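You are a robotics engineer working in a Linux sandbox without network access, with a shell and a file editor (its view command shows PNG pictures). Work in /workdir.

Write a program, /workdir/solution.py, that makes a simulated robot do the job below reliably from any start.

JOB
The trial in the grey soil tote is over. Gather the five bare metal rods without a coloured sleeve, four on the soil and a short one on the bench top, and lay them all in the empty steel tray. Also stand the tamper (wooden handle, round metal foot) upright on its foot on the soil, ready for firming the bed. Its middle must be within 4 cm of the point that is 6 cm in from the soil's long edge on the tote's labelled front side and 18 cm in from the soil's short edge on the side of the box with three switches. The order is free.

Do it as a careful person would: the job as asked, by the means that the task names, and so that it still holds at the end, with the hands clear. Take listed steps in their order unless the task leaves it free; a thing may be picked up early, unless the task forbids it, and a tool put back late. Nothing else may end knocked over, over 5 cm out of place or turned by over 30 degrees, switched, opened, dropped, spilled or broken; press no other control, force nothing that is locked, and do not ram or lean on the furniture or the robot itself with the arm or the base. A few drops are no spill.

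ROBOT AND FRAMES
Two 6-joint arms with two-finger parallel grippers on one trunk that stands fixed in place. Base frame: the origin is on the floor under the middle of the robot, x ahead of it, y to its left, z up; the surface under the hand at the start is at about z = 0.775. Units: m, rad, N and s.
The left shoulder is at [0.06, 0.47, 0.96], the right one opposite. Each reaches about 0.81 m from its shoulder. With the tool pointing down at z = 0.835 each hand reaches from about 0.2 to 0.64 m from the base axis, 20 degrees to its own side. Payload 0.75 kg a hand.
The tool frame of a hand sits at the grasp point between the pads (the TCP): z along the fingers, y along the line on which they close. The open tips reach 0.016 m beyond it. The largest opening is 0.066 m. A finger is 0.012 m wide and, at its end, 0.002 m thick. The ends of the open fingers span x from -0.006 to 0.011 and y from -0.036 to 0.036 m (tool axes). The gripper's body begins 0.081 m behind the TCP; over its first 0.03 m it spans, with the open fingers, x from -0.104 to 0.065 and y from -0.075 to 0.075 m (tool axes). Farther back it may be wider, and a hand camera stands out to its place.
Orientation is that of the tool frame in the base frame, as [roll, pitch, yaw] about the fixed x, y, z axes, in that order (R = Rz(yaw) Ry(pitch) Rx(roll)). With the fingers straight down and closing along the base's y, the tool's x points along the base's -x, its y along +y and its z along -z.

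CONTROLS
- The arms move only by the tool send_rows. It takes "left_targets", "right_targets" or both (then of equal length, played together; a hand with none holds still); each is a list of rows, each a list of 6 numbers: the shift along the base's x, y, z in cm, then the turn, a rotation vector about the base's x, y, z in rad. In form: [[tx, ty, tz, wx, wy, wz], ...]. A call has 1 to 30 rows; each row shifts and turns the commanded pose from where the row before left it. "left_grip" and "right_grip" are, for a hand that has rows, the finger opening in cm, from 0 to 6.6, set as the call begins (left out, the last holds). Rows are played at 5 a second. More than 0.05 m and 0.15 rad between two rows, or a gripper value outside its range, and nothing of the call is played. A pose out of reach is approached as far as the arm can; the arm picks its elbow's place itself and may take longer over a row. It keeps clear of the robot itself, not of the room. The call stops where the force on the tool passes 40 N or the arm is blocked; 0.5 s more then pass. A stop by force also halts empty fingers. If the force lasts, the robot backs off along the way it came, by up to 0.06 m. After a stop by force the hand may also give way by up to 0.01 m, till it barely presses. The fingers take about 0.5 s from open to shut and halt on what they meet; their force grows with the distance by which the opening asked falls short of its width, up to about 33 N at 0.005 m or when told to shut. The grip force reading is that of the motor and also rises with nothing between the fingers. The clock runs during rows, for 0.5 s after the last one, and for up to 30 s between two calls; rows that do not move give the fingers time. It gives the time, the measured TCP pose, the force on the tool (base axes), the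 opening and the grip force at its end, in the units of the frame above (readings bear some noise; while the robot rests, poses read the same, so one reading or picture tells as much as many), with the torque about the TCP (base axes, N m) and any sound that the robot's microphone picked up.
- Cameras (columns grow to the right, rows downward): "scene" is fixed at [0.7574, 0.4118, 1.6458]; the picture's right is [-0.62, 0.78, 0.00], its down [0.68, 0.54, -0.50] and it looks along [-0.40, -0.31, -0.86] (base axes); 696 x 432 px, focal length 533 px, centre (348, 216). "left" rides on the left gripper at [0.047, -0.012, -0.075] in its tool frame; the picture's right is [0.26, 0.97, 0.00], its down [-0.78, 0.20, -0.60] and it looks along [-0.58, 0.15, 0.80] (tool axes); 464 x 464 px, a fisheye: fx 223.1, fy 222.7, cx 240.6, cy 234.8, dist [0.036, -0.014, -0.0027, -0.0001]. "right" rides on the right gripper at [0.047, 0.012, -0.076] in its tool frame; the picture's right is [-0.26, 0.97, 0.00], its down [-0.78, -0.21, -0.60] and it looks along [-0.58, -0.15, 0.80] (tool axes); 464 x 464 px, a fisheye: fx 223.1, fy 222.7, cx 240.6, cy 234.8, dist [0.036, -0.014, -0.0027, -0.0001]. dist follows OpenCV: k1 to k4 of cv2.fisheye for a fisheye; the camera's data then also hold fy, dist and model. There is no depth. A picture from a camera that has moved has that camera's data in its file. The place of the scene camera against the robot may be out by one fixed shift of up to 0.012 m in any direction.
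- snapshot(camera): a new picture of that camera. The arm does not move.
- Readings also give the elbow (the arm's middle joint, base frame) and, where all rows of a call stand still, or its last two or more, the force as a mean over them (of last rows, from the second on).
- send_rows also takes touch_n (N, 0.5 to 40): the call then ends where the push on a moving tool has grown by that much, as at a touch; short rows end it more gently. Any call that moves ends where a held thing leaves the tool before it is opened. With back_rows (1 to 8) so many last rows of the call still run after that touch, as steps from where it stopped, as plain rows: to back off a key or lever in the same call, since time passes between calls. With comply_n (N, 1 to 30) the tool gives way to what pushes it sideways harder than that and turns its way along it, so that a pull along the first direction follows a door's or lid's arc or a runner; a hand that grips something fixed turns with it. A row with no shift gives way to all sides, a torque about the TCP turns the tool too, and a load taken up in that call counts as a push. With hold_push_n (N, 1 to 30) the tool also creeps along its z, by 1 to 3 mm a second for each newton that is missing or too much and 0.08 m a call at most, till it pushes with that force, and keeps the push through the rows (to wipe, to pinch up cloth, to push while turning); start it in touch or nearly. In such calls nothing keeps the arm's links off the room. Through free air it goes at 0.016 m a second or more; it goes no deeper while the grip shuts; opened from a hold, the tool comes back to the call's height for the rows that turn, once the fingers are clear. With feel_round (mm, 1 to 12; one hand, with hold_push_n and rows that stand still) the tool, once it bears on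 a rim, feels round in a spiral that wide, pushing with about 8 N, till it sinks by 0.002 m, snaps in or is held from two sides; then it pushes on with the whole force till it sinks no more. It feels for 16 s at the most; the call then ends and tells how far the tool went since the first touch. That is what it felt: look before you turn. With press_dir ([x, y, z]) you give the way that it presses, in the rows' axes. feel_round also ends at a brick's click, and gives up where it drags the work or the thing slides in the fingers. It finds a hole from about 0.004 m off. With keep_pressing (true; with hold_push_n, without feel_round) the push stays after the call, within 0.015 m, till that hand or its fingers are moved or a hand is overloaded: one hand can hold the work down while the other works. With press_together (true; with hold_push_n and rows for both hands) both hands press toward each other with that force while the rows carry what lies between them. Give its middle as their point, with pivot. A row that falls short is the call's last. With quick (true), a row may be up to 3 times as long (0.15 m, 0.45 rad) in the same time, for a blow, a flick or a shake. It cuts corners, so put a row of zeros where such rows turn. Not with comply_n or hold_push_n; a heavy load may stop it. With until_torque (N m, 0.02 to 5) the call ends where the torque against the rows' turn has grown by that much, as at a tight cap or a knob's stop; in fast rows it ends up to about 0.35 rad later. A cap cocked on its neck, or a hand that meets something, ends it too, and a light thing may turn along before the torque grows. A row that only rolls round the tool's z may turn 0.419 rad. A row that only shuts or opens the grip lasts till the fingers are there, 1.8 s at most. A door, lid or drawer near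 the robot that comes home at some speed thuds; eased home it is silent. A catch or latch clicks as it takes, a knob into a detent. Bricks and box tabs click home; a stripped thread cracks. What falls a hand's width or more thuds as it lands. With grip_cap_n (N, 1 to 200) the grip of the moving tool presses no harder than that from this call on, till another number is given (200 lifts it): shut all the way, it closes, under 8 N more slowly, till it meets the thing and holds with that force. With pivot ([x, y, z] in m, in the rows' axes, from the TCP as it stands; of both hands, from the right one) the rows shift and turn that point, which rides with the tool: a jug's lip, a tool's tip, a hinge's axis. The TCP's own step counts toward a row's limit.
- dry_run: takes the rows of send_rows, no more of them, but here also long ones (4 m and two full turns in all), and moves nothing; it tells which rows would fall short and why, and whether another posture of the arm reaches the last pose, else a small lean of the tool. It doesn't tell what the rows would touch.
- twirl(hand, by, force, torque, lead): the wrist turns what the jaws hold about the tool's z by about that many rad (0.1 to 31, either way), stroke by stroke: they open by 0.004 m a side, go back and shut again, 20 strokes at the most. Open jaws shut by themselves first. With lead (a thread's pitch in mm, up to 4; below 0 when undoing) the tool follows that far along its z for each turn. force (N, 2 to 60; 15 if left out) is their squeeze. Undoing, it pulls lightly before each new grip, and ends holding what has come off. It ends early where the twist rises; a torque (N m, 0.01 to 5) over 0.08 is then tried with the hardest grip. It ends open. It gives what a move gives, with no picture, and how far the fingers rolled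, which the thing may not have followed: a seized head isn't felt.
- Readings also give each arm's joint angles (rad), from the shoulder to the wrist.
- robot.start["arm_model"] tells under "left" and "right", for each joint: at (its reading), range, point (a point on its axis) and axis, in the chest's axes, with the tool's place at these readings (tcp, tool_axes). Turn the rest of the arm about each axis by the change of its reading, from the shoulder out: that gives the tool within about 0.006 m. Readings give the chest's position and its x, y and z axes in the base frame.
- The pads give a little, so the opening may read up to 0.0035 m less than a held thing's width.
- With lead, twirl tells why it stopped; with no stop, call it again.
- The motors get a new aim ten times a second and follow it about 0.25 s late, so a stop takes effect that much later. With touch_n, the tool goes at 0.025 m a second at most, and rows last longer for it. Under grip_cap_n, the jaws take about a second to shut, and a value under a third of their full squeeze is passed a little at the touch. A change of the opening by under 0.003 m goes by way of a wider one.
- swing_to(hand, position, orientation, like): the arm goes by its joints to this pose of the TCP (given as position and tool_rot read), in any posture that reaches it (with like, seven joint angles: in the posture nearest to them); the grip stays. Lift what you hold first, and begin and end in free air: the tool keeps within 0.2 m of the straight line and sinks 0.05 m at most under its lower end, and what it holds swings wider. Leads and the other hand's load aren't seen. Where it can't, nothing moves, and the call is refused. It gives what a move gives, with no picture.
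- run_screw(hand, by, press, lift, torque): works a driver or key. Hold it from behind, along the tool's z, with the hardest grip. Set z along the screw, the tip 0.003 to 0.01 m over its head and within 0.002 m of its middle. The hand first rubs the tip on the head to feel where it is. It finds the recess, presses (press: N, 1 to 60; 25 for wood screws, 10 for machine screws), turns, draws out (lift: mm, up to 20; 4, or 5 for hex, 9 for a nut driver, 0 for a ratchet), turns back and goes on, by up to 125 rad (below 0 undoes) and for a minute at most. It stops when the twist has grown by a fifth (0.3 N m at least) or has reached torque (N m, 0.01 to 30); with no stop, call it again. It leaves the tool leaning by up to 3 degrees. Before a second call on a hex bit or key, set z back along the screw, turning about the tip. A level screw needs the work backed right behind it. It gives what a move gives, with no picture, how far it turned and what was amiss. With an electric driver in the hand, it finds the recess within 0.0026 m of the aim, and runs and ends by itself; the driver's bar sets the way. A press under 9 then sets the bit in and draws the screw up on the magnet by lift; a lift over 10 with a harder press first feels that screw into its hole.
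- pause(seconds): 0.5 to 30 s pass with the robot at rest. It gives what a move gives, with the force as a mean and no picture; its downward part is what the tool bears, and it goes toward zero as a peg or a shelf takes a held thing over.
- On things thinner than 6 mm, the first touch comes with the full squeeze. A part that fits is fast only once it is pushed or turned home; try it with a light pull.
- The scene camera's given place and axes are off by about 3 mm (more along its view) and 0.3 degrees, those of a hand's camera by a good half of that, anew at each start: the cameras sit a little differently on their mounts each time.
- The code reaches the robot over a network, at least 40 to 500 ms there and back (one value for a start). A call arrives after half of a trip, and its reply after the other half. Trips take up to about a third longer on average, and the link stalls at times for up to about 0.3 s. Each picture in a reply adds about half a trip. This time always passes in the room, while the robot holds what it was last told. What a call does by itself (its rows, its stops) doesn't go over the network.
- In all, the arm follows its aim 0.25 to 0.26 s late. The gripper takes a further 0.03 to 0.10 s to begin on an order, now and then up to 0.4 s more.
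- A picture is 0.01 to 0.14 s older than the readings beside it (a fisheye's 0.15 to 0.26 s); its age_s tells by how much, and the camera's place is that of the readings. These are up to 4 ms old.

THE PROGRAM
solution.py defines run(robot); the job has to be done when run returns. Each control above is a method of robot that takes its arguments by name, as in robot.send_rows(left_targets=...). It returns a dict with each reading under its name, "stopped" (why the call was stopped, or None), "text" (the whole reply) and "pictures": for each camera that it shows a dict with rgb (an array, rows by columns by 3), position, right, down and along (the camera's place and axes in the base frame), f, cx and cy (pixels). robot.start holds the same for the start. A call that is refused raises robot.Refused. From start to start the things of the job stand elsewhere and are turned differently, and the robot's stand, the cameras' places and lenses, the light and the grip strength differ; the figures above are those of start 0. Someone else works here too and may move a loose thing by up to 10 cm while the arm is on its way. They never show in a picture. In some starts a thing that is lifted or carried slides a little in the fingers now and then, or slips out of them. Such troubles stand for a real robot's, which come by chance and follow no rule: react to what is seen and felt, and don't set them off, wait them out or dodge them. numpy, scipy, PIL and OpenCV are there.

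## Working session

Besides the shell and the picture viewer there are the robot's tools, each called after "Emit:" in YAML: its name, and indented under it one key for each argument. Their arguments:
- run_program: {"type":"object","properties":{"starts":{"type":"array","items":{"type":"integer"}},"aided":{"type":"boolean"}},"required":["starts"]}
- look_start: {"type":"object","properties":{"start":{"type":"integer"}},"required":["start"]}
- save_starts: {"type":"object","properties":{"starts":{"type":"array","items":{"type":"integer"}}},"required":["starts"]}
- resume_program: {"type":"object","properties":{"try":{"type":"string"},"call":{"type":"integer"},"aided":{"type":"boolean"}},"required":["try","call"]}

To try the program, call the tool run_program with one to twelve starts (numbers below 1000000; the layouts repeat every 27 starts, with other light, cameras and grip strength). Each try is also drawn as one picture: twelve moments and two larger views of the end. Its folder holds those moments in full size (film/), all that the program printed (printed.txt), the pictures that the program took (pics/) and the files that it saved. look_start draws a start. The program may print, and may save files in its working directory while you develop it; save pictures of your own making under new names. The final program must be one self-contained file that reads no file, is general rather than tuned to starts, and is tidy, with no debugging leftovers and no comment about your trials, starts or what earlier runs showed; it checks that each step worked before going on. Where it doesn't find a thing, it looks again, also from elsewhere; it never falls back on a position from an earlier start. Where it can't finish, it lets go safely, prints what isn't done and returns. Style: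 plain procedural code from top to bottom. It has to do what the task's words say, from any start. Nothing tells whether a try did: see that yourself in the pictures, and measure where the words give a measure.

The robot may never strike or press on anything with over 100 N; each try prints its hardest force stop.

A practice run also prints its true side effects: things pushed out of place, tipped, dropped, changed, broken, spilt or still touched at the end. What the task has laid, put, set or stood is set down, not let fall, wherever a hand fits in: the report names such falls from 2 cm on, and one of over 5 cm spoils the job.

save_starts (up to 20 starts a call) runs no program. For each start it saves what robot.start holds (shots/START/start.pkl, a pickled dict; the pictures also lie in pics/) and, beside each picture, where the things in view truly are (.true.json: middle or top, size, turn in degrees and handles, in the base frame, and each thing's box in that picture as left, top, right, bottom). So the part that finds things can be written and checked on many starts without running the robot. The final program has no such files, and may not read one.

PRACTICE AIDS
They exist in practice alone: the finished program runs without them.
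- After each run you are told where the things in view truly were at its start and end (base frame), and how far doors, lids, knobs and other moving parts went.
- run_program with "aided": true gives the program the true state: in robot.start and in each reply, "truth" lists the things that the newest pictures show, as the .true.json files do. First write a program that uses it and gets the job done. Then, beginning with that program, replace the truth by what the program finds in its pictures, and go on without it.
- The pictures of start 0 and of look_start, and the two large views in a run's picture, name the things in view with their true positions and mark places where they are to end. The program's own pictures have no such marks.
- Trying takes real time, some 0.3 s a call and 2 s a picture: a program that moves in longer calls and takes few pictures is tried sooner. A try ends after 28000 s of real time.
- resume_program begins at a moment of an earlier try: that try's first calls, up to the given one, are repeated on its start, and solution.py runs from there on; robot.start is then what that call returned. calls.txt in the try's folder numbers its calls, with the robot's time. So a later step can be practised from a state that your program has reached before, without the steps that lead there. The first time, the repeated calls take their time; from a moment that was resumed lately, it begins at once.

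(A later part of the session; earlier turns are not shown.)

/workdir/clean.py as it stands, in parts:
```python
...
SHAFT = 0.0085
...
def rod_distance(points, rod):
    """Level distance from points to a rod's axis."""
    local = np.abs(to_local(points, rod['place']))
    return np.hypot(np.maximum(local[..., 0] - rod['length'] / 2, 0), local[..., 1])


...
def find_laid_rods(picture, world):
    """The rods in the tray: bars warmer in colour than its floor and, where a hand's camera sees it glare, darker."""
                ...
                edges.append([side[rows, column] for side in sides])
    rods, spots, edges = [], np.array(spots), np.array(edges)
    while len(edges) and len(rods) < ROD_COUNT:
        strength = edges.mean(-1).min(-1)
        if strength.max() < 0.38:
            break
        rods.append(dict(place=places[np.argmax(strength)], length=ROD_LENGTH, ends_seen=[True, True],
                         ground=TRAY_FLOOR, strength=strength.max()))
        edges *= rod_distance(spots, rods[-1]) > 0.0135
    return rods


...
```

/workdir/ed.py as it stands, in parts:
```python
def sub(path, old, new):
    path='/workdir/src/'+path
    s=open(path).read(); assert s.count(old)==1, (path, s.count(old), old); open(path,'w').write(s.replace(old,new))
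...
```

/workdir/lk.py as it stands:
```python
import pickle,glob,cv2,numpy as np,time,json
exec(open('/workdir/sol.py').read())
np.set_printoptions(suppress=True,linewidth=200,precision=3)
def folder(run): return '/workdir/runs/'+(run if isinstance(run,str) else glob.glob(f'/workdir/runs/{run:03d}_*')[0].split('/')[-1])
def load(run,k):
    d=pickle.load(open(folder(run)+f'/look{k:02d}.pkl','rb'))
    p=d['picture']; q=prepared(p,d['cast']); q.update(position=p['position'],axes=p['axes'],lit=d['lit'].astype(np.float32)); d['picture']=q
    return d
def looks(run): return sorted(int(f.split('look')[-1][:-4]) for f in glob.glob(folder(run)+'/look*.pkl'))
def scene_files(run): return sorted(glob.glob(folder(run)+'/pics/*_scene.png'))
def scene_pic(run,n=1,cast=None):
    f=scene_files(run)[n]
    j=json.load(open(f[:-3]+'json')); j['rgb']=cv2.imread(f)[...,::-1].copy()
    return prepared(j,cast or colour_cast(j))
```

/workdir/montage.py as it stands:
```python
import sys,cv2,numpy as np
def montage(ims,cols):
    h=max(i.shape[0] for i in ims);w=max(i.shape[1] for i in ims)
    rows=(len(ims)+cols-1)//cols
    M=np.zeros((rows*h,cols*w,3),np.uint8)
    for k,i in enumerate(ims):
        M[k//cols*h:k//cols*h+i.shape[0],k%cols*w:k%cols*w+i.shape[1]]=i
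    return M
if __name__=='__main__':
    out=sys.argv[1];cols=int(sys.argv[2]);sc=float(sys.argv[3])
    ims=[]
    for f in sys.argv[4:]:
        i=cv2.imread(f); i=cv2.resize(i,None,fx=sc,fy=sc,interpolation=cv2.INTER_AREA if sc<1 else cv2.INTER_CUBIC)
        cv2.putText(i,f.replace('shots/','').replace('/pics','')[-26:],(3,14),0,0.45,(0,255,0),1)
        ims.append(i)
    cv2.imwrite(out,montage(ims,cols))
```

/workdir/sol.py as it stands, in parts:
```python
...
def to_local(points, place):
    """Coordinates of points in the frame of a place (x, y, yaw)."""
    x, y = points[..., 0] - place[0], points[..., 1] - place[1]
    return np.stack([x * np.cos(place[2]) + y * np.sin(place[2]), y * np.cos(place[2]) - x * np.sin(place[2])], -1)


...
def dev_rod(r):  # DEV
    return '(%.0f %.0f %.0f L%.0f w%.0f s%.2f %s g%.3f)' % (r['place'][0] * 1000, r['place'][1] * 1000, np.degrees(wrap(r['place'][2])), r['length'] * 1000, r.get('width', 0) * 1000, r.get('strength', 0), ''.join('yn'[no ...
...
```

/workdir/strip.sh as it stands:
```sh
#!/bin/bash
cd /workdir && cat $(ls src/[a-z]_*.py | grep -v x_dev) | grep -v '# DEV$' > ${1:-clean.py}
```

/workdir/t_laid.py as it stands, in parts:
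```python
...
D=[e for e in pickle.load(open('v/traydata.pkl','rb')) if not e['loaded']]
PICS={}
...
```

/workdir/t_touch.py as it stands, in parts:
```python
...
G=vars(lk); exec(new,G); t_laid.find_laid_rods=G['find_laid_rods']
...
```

```bash
cd /workdir; cat > t_touch2.py <<'EOF'
from t_touch import *
import t_laid
def test2(P,D):
    lk.P=P; T=[];F=[]
    for e in D:
        key=(e['run'],e['k'])
        if key not in PICS: PICS[key]=load(*key)['picture']
        f=G['find_laid_rods'](PICS[key],dict(tray=e['tray'],tamper=None,tote=TOTE[e['run']]))
        used=set()
        for r in e['rods']:
            m=[i for i,x in enumerate(f) if i not in used and abs(to_local(r,x['place'])[1])<0.009 and abs(to_local(r,x['place'])[0])<0.045]
            T.append(f[m[0]]['strength'] if m else 0)
            if m: used.add(m[0])
        F+=[x['strength'] for i,x in enumerate(f) if i not in used]
    T=np.array(T);F=np.array(F)
    print(P,'pictures',len(D),'rods',len(T),'missed',(T==0).sum(),'false',len(F),'false>0.55',(F>0.55).sum(),'>0.62',(F>0.62).sum(),flush=True)
for P in (dict(w=0,d=0.017),dict(w=0.55,d=0.017),dict(w=0.55,d=0.015)):
    test2(P,D[::2]); test2(P,S)
EOF
time python t_touch2.py
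```

```text
{'w': 0, 'd': 0.017} pictures 128 rods 392 missed 9 false 17 false>0.55 2 >0.62 1
{'w': 0, 'd': 0.017} pictures 48 rods 239 missed 15 false 9 false>0.55 6 >0.62 3
{'w': 0.55, 'd': 0.017} pictures 128 rods 392 missed 8 false 17 false>0.55 2 >0.62 1
{'w': 0.55, 'd': 0.017} pictures 48 rods 239 missed 14 false 9 false>0.55 6 >0.62 3
{'w': 0.55, 'd': 0.015} pictures 128 rods 392 missed 8 false 18 false>0.55 2 >0.62 1
{'w': 0.55, 'd': 0.015} pictures 48 rods 239 missed 14 false 11 false>0.55 6 >0.62 3
real	3m30.476s
user	3m22.357s
sys	0m16.376s
```

```bash
cd /workdir; python - <<'EOF'
from ed import sub
sub('d_rods.py', """        edges *= rod_distance(spots, rods[-1]) > 0.0135
""", """        alongside = rod_distance(spots.mean(1, keepdims=True), rods[-1]) > 2 * SHAFT
        edges *= np.where(rod_distance(spots, rods[-1]) > 0.0135, 1, 0.55 * alongside)
""")
EOF
./build.sh; ./strip.sh; cp clean.py solution.py; md5sum solution.py; python - <<'EOF'
import sys; sys.path.insert(0,'/workdir')
import os; os.chdir('/workdir')
from lk import *
d=load('031_start1057',looks('031_start1057')[-3]); print([dev_rod(r) for r in find_laid_rods(d['picture'],d['world'])])
EOF
```

```text
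2152c374ecdd496db345c1f15d973f7c  solution.py
[]
```

Emit:
run_program:
  starts: [2012,2013,2014,2015,2016,2017,2018,2019,2020,2021,2022,2023]

```text
start 2012: the program ran to its end; ended at 367 s after 210 calls; force stops 0; side effects: none; picture: runs/033_start2012/film.png
truly, at the start (base frame, m): top metal rod middle [0.622, 0.256, 0.856], turned -87.0 degrees; steel tray top [0.389, 0.187, 0.778], turned -175.0 degrees; thick metal rod middle [0.625, 0.201, 0.857], turned -92.0 degrees; long metal rod middle [0.63, 0.14, 0.858], turned -86.0 degrees; bottom metal rod middle [0.626, 0.108, 0.857], turned -91.0 degrees; short metal rod middle [0.394, -0.067, 0.785], turned -90.0 degrees; soil tamper middle [0.245, -0.073, 0.842], turned -108.0 degrees; near soil patch top [0.605, 0.21, 0.848], turned -90.0 degrees; steel tray middle [0.389, 0.187, 0.787], turned -175.0 degrees
truly, at the end (base frame, m): top metal rod middle [0.278, 0.18, 0.789], turned 175.0 degrees; steel tray top [0.386, 0.188, 0.778], turned -175.0 degrees; thick metal rod middle [0.336, 0.178, 0.791], turned 3.0 degrees; long metal rod middle [0.391, 0.183, 0.791], turned 5.0 degrees; bottom metal rod middle [0.44, 0.189, 0.789], turned 5.0 degrees; short metal rod middle [0.469, 0.198, 0.789], turned 6.0 degrees; soil tamper middle [0.615, 0.212, 0.914], turned 144.0 degrees; near soil patch top [0.605, 0.21, 0.848], turned -90.0 degrees
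truly, parts that move: high spot switch turns from -18 (shut) to 18 (open) degrees: 18 at the start, 18 to 18 on the way, 18 at the end; light bar switch turns from -18 (shut) to 18 (open) degrees: 18 at the start, 18 to 18 on the way, 18 at the end
The load slipped out of the fingers.
Done: the rods lie in the tray and the tamper stands on the soil.

start 2013: the program ran to its end; ended at 301 s after 167 calls; force stops 0; side effects: none; picture: runs/033_start2013/film.png
truly, at the start (base frame, m): top metal rod middle [0.622, 0.306, 0.856], turned -87.0 degrees; steel tray top [0.345, 0.185, 0.778], turned 112.0 degrees; thick metal rod middle [0.625, 0.251, 0.857], turned -92.0 degrees; long metal rod middle [0.63, 0.19, 0.858], turned -86.0 degrees; bottom metal rod middle [0.626, 0.158, 0.857], turned -91.0 degrees; short metal rod middle [0.394, -0.017, 0.785], turned -90.0 degrees; soil tamper middle [0.268, -0.061, 0.842], turned 1.0 degrees; near soil patch top [0.605, 0.26, 0.848], turned -90.0 degrees; steel tray middle [0.345, 0.185, 0.787], turned 112.0 degrees
truly, at the end (base frame, m): top metal rod middle [0.299, 0.3, 0.789], turned 104.0 degrees; steel tray top [0.347, 0.181, 0.778], turned 112.0 degrees; thick metal rod middle [0.317, 0.248, 0.791], turned 101.0 degrees; long metal rod middle [0.348, 0.184, 0.791], turned 111.0 degrees; bottom metal rod middle [0.361, 0.136, 0.789], turned 111.0 degrees; short metal rod middle [0.377, 0.104, 0.789], turned 112.0 degrees; soil tamper middle [0.608, 0.261, 0.914], turned 49.0 degrees; near soil patch top [0.605, 0.26, 0.848], turned -90.0 degrees
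truly, parts that move: high spot switch turns from -18 (shut) to 18 (open) degrees: 18 at the start, 18 to 18 on the way, 18 at the end; light bar switch turns from -18 (shut) to 18 (open) degrees: 18 at the start, 18 to 18 on the way, 18 at the end
Done: the rods lie in the tray and the tamper stands on the soil.

start 2014: the program ran to its end; ended at 287 s after 179 calls; force stops 0; side effects: none; picture: runs/033_start2014/film.png
truly, at the start (base frame, m): top metal rod middle [0.622, 0.256, 0.856], turned -87.0 degrees; steel tray top [0.371, 0.259, 0.778], turned -90.0 degrees; thick metal rod middle [0.625, 0.201, 0.857], turned -92.0 degrees; long metal rod middle [0.63, 0.14, 0.858], turned -86.0 degrees; bottom metal rod middle [0.626, 0.108, 0.857], turned -91.0 degrees; short metal rod middle [0.394, -0.067, 0.785], turned -90.0 degrees; soil tamper middle [0.245, -0.101, 0.842], turned -175.0 degrees; near soil patch top [0.605, 0.21, 0.848], turned -90.0 degrees; steel tray middle [0.371, 0.259, 0.787], turned -90.0 degrees
truly, at the end (base frame, m): top metal rod middle [0.374, 0.356, 0.789], turned -90.0 degrees; steel tray top [0.37, 0.257, 0.778], turned -90.0 degrees; thick metal rod middle [0.371, 0.304, 0.791], turned -90.0 degrees; long metal rod middle [0.37, 0.258, 0.79], turned 90.0 degrees; bottom metal rod middle [0.371, 0.208, 0.789], turned 90.0 degrees; short metal rod middle [0.373, 0.168, 0.789], turned -90.0 degrees; soil tamper middle [0.604, 0.209, 0.914], turned -128.0 degrees; near soil patch top [0.605, 0.21, 0.848], turned -90.0 degrees
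truly, parts that move: high spot switch turns from -18 (shut) to 18 (open) degrees: 18 at the start, 18 to 18 on the way, 18 at the end; light bar switch turns from -18 (shut) to 18 (open) degrees: 18 at the start, 18 to 18 on the way, 18 at the end
Done: the rods lie in the tray and the tamper stands on the soil.

start 2015: the program ran to its end; ended at 293 s after 169 calls; force stops 0; side effects: none; picture: runs/033_start2015/film.png
truly, at the start (base frame, m): top metal rod middle [0.622, 0.306, 0.856], turned -87.0 degrees; steel tray top [0.387, 0.256, 0.778], turned -106.0 degrees; thick metal rod middle [0.625, 0.251, 0.857], turned -92.0 degrees; long metal rod middle [0.63, 0.19, 0.858], turned -86.0 degrees; bottom metal rod middle [0.626, 0.158, 0.857], turned -91.0 degrees; short metal rod middle [0.394, -0.017, 0.785], turned -90.0 degrees; soil tamper middle [0.378, -0.091, 0.842], turned 20.0 degrees; near soil patch top [0.605, 0.26, 0.848], turned -90.0 degrees; steel tray middle [0.387, 0.256, 0.787], turned -106.0 degrees; sleeved rod middle [0.71, -0.47, 0.855], turned 60.0 degrees; sleeved rod middle [0.71, -0.35, 0.855], turned -40.0 degrees; sleeved rod middle [0.77, -0.47, 0.855], turned -100.0 degrees; sleeved rod middle [0.77, -0.41, 0.855], turned -150.0 degrees; rod rack middle [0.74, -0.38, 0.796], turned -90.0 degrees; sleeved rod middle [0.77, -0.35, 0.855], turned 160.0 degrees
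truly, at the end (base frame, m): top metal rod middle [0.412, 0.354, 0.789], turned -105.0 degrees; steel tray top [0.384, 0.25, 0.778], turned -105.0 degrees; thick metal rod middle [0.399, 0.298, 0.791], turned -106.0 degrees; long metal rod middle [0.369, 0.2, 0.791], turned 74.0 degrees; bottom metal rod middle [0.388, 0.258, 0.789], turned 72.0 degrees; short metal rod middle [0.361, 0.15, 0.789], turned -105.0 degrees; soil tamper middle [0.611, 0.262, 0.914], turned 59.0 degrees; near soil patch top [0.605, 0.26, 0.848], turned -90.0 degrees
truly, parts that move: high spot switch turns from -18 (shut) to 18 (open) degrees: 18 at the start, 18 to 18 on the way, 18 at the end; light bar switch turns from -18 (shut) to 18 (open) degrees: 18 at the start, 18 to 18 on the way, 18 at the end
Done: the rods lie in the tray and the tamper stands on the soil.

start 2016: the program ran to its end; ended at 342 s after 165 calls; force stops 0; side effects: none; picture: runs/033_start2016/film.png
truly, at the start (base frame, m): top metal rod middle [0.622, 0.255, 0.856], turned -87.0 degrees; steel tray top [0.323, 0.252, 0.778], turned -103.0 degrees; thick metal rod middle [0.625, 0.201, 0.857], turned -92.0 degrees; long metal rod middle [0.63, 0.14, 0.858], turned -86.0 degrees; bottom metal rod middle [0.626, 0.107, 0.857], turned -91.0 degrees; short metal rod middle [0.394, -0.067, 0.785], turned -90.0 degrees; soil tamper middle [0.251, -0.141, 0.842], turned 72.0 degrees; near soil patch top [0.605, 0.21, 0.848], turned -90.0 degrees; steel tray middle [0.323, 0.252, 0.787], turned -103.0 degrees
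truly, at the end (base frame, m): top metal rod middle [0.344, 0.342, 0.789], turned -104.0 degrees; steel tray top [0.322, 0.249, 0.778], turned -103.0 degrees; thick metal rod middle [0.329, 0.302, 0.791], turned 77.0 degrees; long metal rod middle [0.322, 0.259, 0.791], turned 75.0 degrees; bottom metal rod middle [0.307, 0.214, 0.789], turned 77.0 degrees; short metal rod middle [0.299, 0.153, 0.789], turned -104.0 degrees; soil tamper middle [0.61, 0.213, 0.914], turned 120.0 degrees; near soil patch top [0.605, 0.21, 0.848], turned -90.0 degrees
truly, parts that move: high spot switch turns from -18 (shut) to 18 (open) degrees: 18 at the start, 18 to 18 on the way, 18 at the end; light bar switch turns from -18 (shut) to 18 (open) degrees: 18 at the start, 18 to 18 on the way, 18 at the end
Done: the rods lie in the tray and the tamper stands on the soil.

start 2017: the program ran to its end; ended at 324 s after 188 calls; force stops 0; side effects: none; picture: runs/033_start2017/film.png
truly, at the start (base frame, m): top metal rod middle [0.622, 0.306, 0.856], turned -87.0 degrees; steel tray top [0.368, 0.167, 0.778], turned 29.0 degrees; thick metal rod middle [0.625, 0.251, 0.857], turned -92.0 degrees; long metal rod middle [0.63, 0.19, 0.858], turned -86.0 degrees; bottom metal rod middle [0.626, 0.158, 0.857], turned -91.0 degrees; short metal rod middle [0.394, -0.017, 0.785], turned -90.0 degrees; soil tamper middle [0.352, -0.085, 0.842], turned 162.0 degrees; near soil patch top [0.605, 0.26, 0.848], turned -90.0 degrees; steel tray middle [0.368, 0.167, 0.787], turned 29.0 degrees
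truly, at the end (base frame, m): top metal rod middle [0.449, 0.208, 0.789], turned -151.0 degrees; steel tray top [0.368, 0.167, 0.778], turned 29.0 degrees; thick metal rod middle [0.398, 0.182, 0.791], turned -151.0 degrees; long metal rod middle [0.337, 0.135, 0.79], turned 31.0 degrees; bottom metal rod middle [0.284, 0.122, 0.789], turned 30.0 degrees; short metal rod middle [0.364, 0.165, 0.789], turned -150.0 degrees; soil tamper middle [0.607, 0.261, 0.914], turned -158.0 degrees; near soil patch top [0.605, 0.26, 0.848], turned -90.0 degrees
truly, parts that move: high spot switch turns from -18 (shut) to 18 (open) degrees: 18 at the start, 18 to 18 on the way, 18 at the end; light bar switch turns from -18 (shut) to 18 (open) degrees: 18 at the start, 18 to 18 on the way, 18 at the end
The load slipped out of the fingers.
Done: the rods lie in the tray and the tamper stands on the soil.

start 2018: the program ran to its end; ended at 300 s after 165 calls; force stops 0; side effects: none; picture: runs/033_start2018/film.png
truly, at the start (base frame, m): top metal rod middle [0.672, 0.305, 0.856], turned -87.0 degrees; steel tray top [0.392, 0.271, 0.778], turned -162.0 degrees; thick metal rod middle [0.675, 0.251, 0.857], turned -92.0 degrees; long metal rod middle [0.681, 0.19, 0.858], turned -86.0 degrees; bottom metal rod middle [0.676, 0.157, 0.857], turned -91.0 degrees; short metal rod middle [0.444, -0.017, 0.785], turned -90.0 degrees; soil tamper middle [0.334, -0.131, 0.842], turned -163.0 degrees; near soil patch top [0.655, 0.26, 0.848], turned -90.0 degrees; steel tray middle [0.392, 0.271, 0.787], turned -162.0 degrees
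truly, at the end (base frame, m): top metal rod middle [0.298, 0.241, 0.789], turned 18.0 degrees; steel tray top [0.397, 0.272, 0.778], turned -162.0 degrees; thick metal rod middle [0.332, 0.253, 0.791], turned 18.0 degrees; long metal rod middle [0.397, 0.268, 0.791], turned 19.0 degrees; bottom metal rod middle [0.438, 0.288, 0.789], turned 26.0 degrees; short metal rod middle [0.49, 0.309, 0.789], turned -160.0 degrees; soil tamper middle [0.657, 0.264, 0.914], turned -116.0 degrees; near soil patch top [0.655, 0.26, 0.848], turned -90.0 degrees; steel tray middle [0.397, 0.272, 0.787], turned -162.0 degrees
truly, parts that move: high spot switch turns from -18 (shut) to 18 (open) degrees: 18 at the start, 18 to 18 on the way, 18 at the end
Done: the rods lie in the tray and the tamper stands on the soil.

start 2019: the program ran to its end; ended at 291 s after 159 calls; force stops 0; side effects: none; picture: runs/033_start2019/film.png
truly, at the start (base frame, m): top metal rod middle [0.622, 0.306, 0.856], turned -87.0 degrees; steel tray top [0.347, 0.215, 0.778], turned 92.0 degrees; thick metal rod middle [0.625, 0.251, 0.857], turned -92.0 degrees; long metal rod middle [0.63, 0.19, 0.858], turned -86.0 degrees; bottom metal rod middle [0.626, 0.158, 0.857], turned -91.0 degrees; short metal rod middle [0.394, -0.017, 0.785], turned -90.0 degrees; soil tamper middle [0.241, -0.024, 0.842], turned -91.0 degrees; near soil patch top [0.605, 0.26, 0.848], turned -90.0 degrees; sleeved rod middle [0.71, -0.47, 0.855], turned 60.0 degrees; sleeved rod middle [0.71, -0.35, 0.855], turned -40.0 degrees; steel tray middle [0.347, 0.215, 0.787], turned 92.0 degrees; sleeved rod middle [0.77, -0.47, 0.855], turned -100.0 degrees; sleeved rod middle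 [0.77, -0.41, 0.855], turned -150.0 degrees; rod rack middle [0.74, -0.38, 0.796], turned -90.0 degrees; sleeved rod middle [0.77, -0.35, 0.855], turned 160.0 degrees
truly, at the end (base frame, m): top metal rod middle [0.344, 0.305, 0.789], turned -88.0 degrees; steel tray top [0.347, 0.207, 0.778], turned 93.0 degrees; thick metal rod middle [0.341, 0.255, 0.791], turned -88.0 degrees; long metal rod middle [0.344, 0.207, 0.791], turned 93.0 degrees; bottom metal rod middle [0.349, 0.156, 0.789], turned 92.0 degrees; short metal rod middle [0.349, 0.111, 0.789], turned -88.0 degrees; soil tamper middle [0.608, 0.257, 0.914], turned -52.0 degrees; near soil patch top [0.605, 0.26, 0.848], turned -90.0 degrees
truly, parts that move: high spot switch turns from -18 (shut) to 18 (open) degrees: 18 at the start, 18 to 18 on the way, 18 at the end; light bar switch turns from -18 (shut) to 18 (open) degrees: 18 at the start, 18 to 18 on the way, 18 at the end
Done: the rods lie in the tray and the tamper stands on the soil.

start 2020: the program ran to its end; ended at 292 s after 176 calls; force stops 0; side effects: none; picture: runs/033_start2020/film.png
truly, at the start (base frame, m): top metal rod middle [0.622, 0.256, 0.856], turned -87.0 degrees; steel tray top [0.363, 0.213, 0.778], turned -81.0 degrees; thick metal rod middle [0.625, 0.201, 0.857], turned -92.0 degrees; long metal rod middle [0.63, 0.14, 0.858], turned -86.0 degrees; bottom metal rod middle [0.626, 0.108, 0.857], turned -91.0 degrees; short metal rod middle [0.394, -0.067, 0.785], turned -90.0 degrees; soil tamper middle [0.272, -0.057, 0.842], turned 19.0 degrees; near soil patch top [0.605, 0.21, 0.848], turned -90.0 degrees; steel tray middle [0.363, 0.213, 0.787], turned -81.0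 degrees
truly, at the end (base frame, m): top metal rod middle [0.338, 0.317, 0.789], turned -80.0 degrees; steel tray top [0.363, 0.209, 0.778], turned -80.0 degrees; thick metal rod middle [0.353, 0.262, 0.791], turned -80.0 degrees; long metal rod middle [0.363, 0.215, 0.791], turned 100.0 degrees; bottom metal rod middle [0.369, 0.169, 0.789], turned 100.0 degrees; short metal rod middle [0.378, 0.126, 0.789], turned 100.0 degrees; soil tamper middle [0.611, 0.209, 0.914], turned 64.0 degrees; near soil patch top [0.605, 0.21, 0.848], turned -90.0 degrees
truly, parts that move: high spot switch turns from -18 (shut) to 18 (open) degrees: 18 at the start, 18 to 18 on the way, 18 at the end; light bar switch turns from -18 (shut) to 18 (open) degrees: 18 at the start, 18 to 18 on the way, 18 at the end
Done: the rods lie in the tray and the tamper stands on the soil.

start 2021: the program ran to its end; ended at 286 s after 163 calls; force stops 1, the hardest at 40 N; side effects: none; picture: runs/033_start2021/film.png
truly, at the start (base frame, m): top metal rod middle [0.622, 0.306, 0.856], turned -87.0 degrees; steel tray top [0.328, 0.272, 0.778], turned -82.0 degrees; thick metal rod middle [0.625, 0.251, 0.857], turned -92.0 degrees; long metal rod middle [0.63, 0.19, 0.858], turned -86.0 degrees; bottom metal rod middle [0.626, 0.158, 0.857], turned -91.0 degrees; short metal rod middle [0.394, -0.017, 0.785], turned -90.0 degrees; soil tamper middle [0.393, 0.058, 0.842], turned 175.0 degrees; near soil patch top [0.605, 0.26, 0.848], turned -90.0 degrees; steel tray middle [0.328, 0.272, 0.787], turned -82.0 degrees; sleeved rod middle [0.71, -0.47, 0.855], turned 60.0 degrees; sleeved rod middle [0.71, -0.35, 0.855], turned -40.0 degrees;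 sleeved rod middle [0.77, -0.47, 0.855], turned -100.0 degrees; sleeved rod middle [0.77, -0.41, 0.855], turned -150.0 degrees; rod rack middle [0.74, -0.38, 0.796], turned -90.0 degrees; sleeved rod middle [0.77, -0.35, 0.855], turned 160.0 degrees
truly, at the end (base frame, m): top metal rod middle [0.323, 0.313, 0.789], turned -81.0 degrees; steel tray top [0.331, 0.257, 0.778], turned -81.0 degrees; thick metal rod middle [0.331, 0.269, 0.791], turned -74.0 degrees; long metal rod middle [0.319, 0.369, 0.791], turned 97.0 degrees; bottom metal rod middle [0.339, 0.212, 0.789], turned 99.0 degrees; short metal rod middle [0.343, 0.169, 0.789], turned 98.0 degrees; soil tamper middle [0.608, 0.261, 0.914], turned -155.0 degrees; near soil patch top [0.605, 0.26, 0.848], turned -90.0 degrees; steel tray middle [0.331, 0.257, 0.787], turned -81.0 degrees
truly, parts that move: high spot switch turns from -18 (shut) to 18 (open) degrees: 18 at the start, 18 to 18 on the way, 18 at the end; light bar switch turns from -18 (shut) to 18 (open) degrees: 18 at the start, 18 to 18 on the way, 18 at the end
Done: the rods lie in the tray and the tamper stands on the soil.

start 2022: the program ran to its end; ended at 319 s after 173 calls; force stops 0; side effects: none; picture: runs/033_start2022/film.png
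truly, at the start (base frame, m): top metal rod middle [0.672, 0.306, 0.856], turned -87.0 degrees; steel tray top [0.406, 0.18, 0.778], turned 12.0 degrees; thick metal rod middle [0.675, 0.251, 0.857], turned -92.0 degrees; long metal rod middle [0.68, 0.19, 0.858], turned -86.0 degrees; bottom metal rod middle [0.676, 0.158, 0.857], turned -91.0 degrees; short metal rod middle [0.444, -0.017, 0.785], turned -90.0 degrees; soil tamper middle [0.392, -0.154, 0.842], turned -96.0 degrees; near soil patch top [0.655, 0.26, 0.848], turned -90.0 degrees; steel tray middle [0.406, 0.18, 0.787], turned 12.0 degrees
truly, at the end (base frame, m): top metal rod middle [0.306, 0.164, 0.789], turned 12.0 degrees; steel tray top [0.402, 0.181, 0.778], turned 12.0 degrees; thick metal rod middle [0.355, 0.171, 0.791], turned 11.0 degrees; long metal rod middle [0.383, 0.179, 0.791], turned 13.0 degrees; bottom metal rod middle [0.439, 0.195, 0.789], turned 12.0 degrees; short metal rod middle [0.492, 0.207, 0.789], turned -167.0 degrees; soil tamper middle [0.66, 0.263, 0.914], turned -87.0 degrees; near soil patch top [0.655, 0.26, 0.848], turned -90.0 degrees
truly, parts that move: high spot switch turns from -18 (shut) to 18 (open) degrees: 18 at the start, 18 to 18 on the way, 18 at the end; light bar switch turns from -18 (shut) to 18 (open) degrees: 18 at the start, 18 to 18 on the way, 18 at the end
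Done: the rods lie in the tray and the tamper stands on the soil.

start 2023: the program ran to its end; ended at 329 s after 170 calls; force stops 0; side effects: none; picture: runs/033_start2023/film.png
truly, at the start (base frame, m): top metal rod middle [0.622, 0.256, 0.856], turned -87.0 degrees; steel tray top [0.364, 0.158, 0.778], turned 84.0 degrees; thick metal rod middle [0.625, 0.201, 0.857], turned -92.0 degrees; long metal rod middle [0.63, 0.14, 0.858], turned -86.0 degrees; bottom metal rod middle [0.626, 0.108, 0.857], turned -91.0 degrees; short metal rod middle [0.394, -0.067, 0.785], turned -90.0 degrees; soil tamper middle [0.27, -0.118, 0.842], turned 162.0 degrees; near soil patch top [0.605, 0.21, 0.848], turned -90.0 degrees; steel tray middle [0.364, 0.158, 0.787], turned 84.0 degrees
truly, at the end (base frame, m): top metal rod middle [0.364, 0.292, 0.789], turned -89.0 degrees; steel tray top [0.362, 0.158, 0.778], turned 85.0 degrees; thick metal rod middle [0.366, 0.206, 0.791], turned 84.0 degrees; long metal rod middle [0.364, 0.153, 0.791], turned 86.0 degrees; bottom metal rod middle [0.36, 0.101, 0.789], turned 86.0 degrees; short metal rod middle [0.363, 0.257, 0.789], turned -95.0 degrees; soil tamper middle [0.613, 0.217, 0.914], turned -151.0 degrees; near soil patch top [0.605, 0.21, 0.848], turned -90.0 degrees
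truly, parts that move: high spot switch turns from -18 (shut) to 18 (open) degrees: 18 at the start, 18 to 18 on the way, 18 at the end; light bar switch turns from -18 (shut) to 18 (open) degrees: 18 at the start, 18 to 18 on the way, 18 at the end
Done: the rods lie in the tray and the tamper stands on the soil.
```

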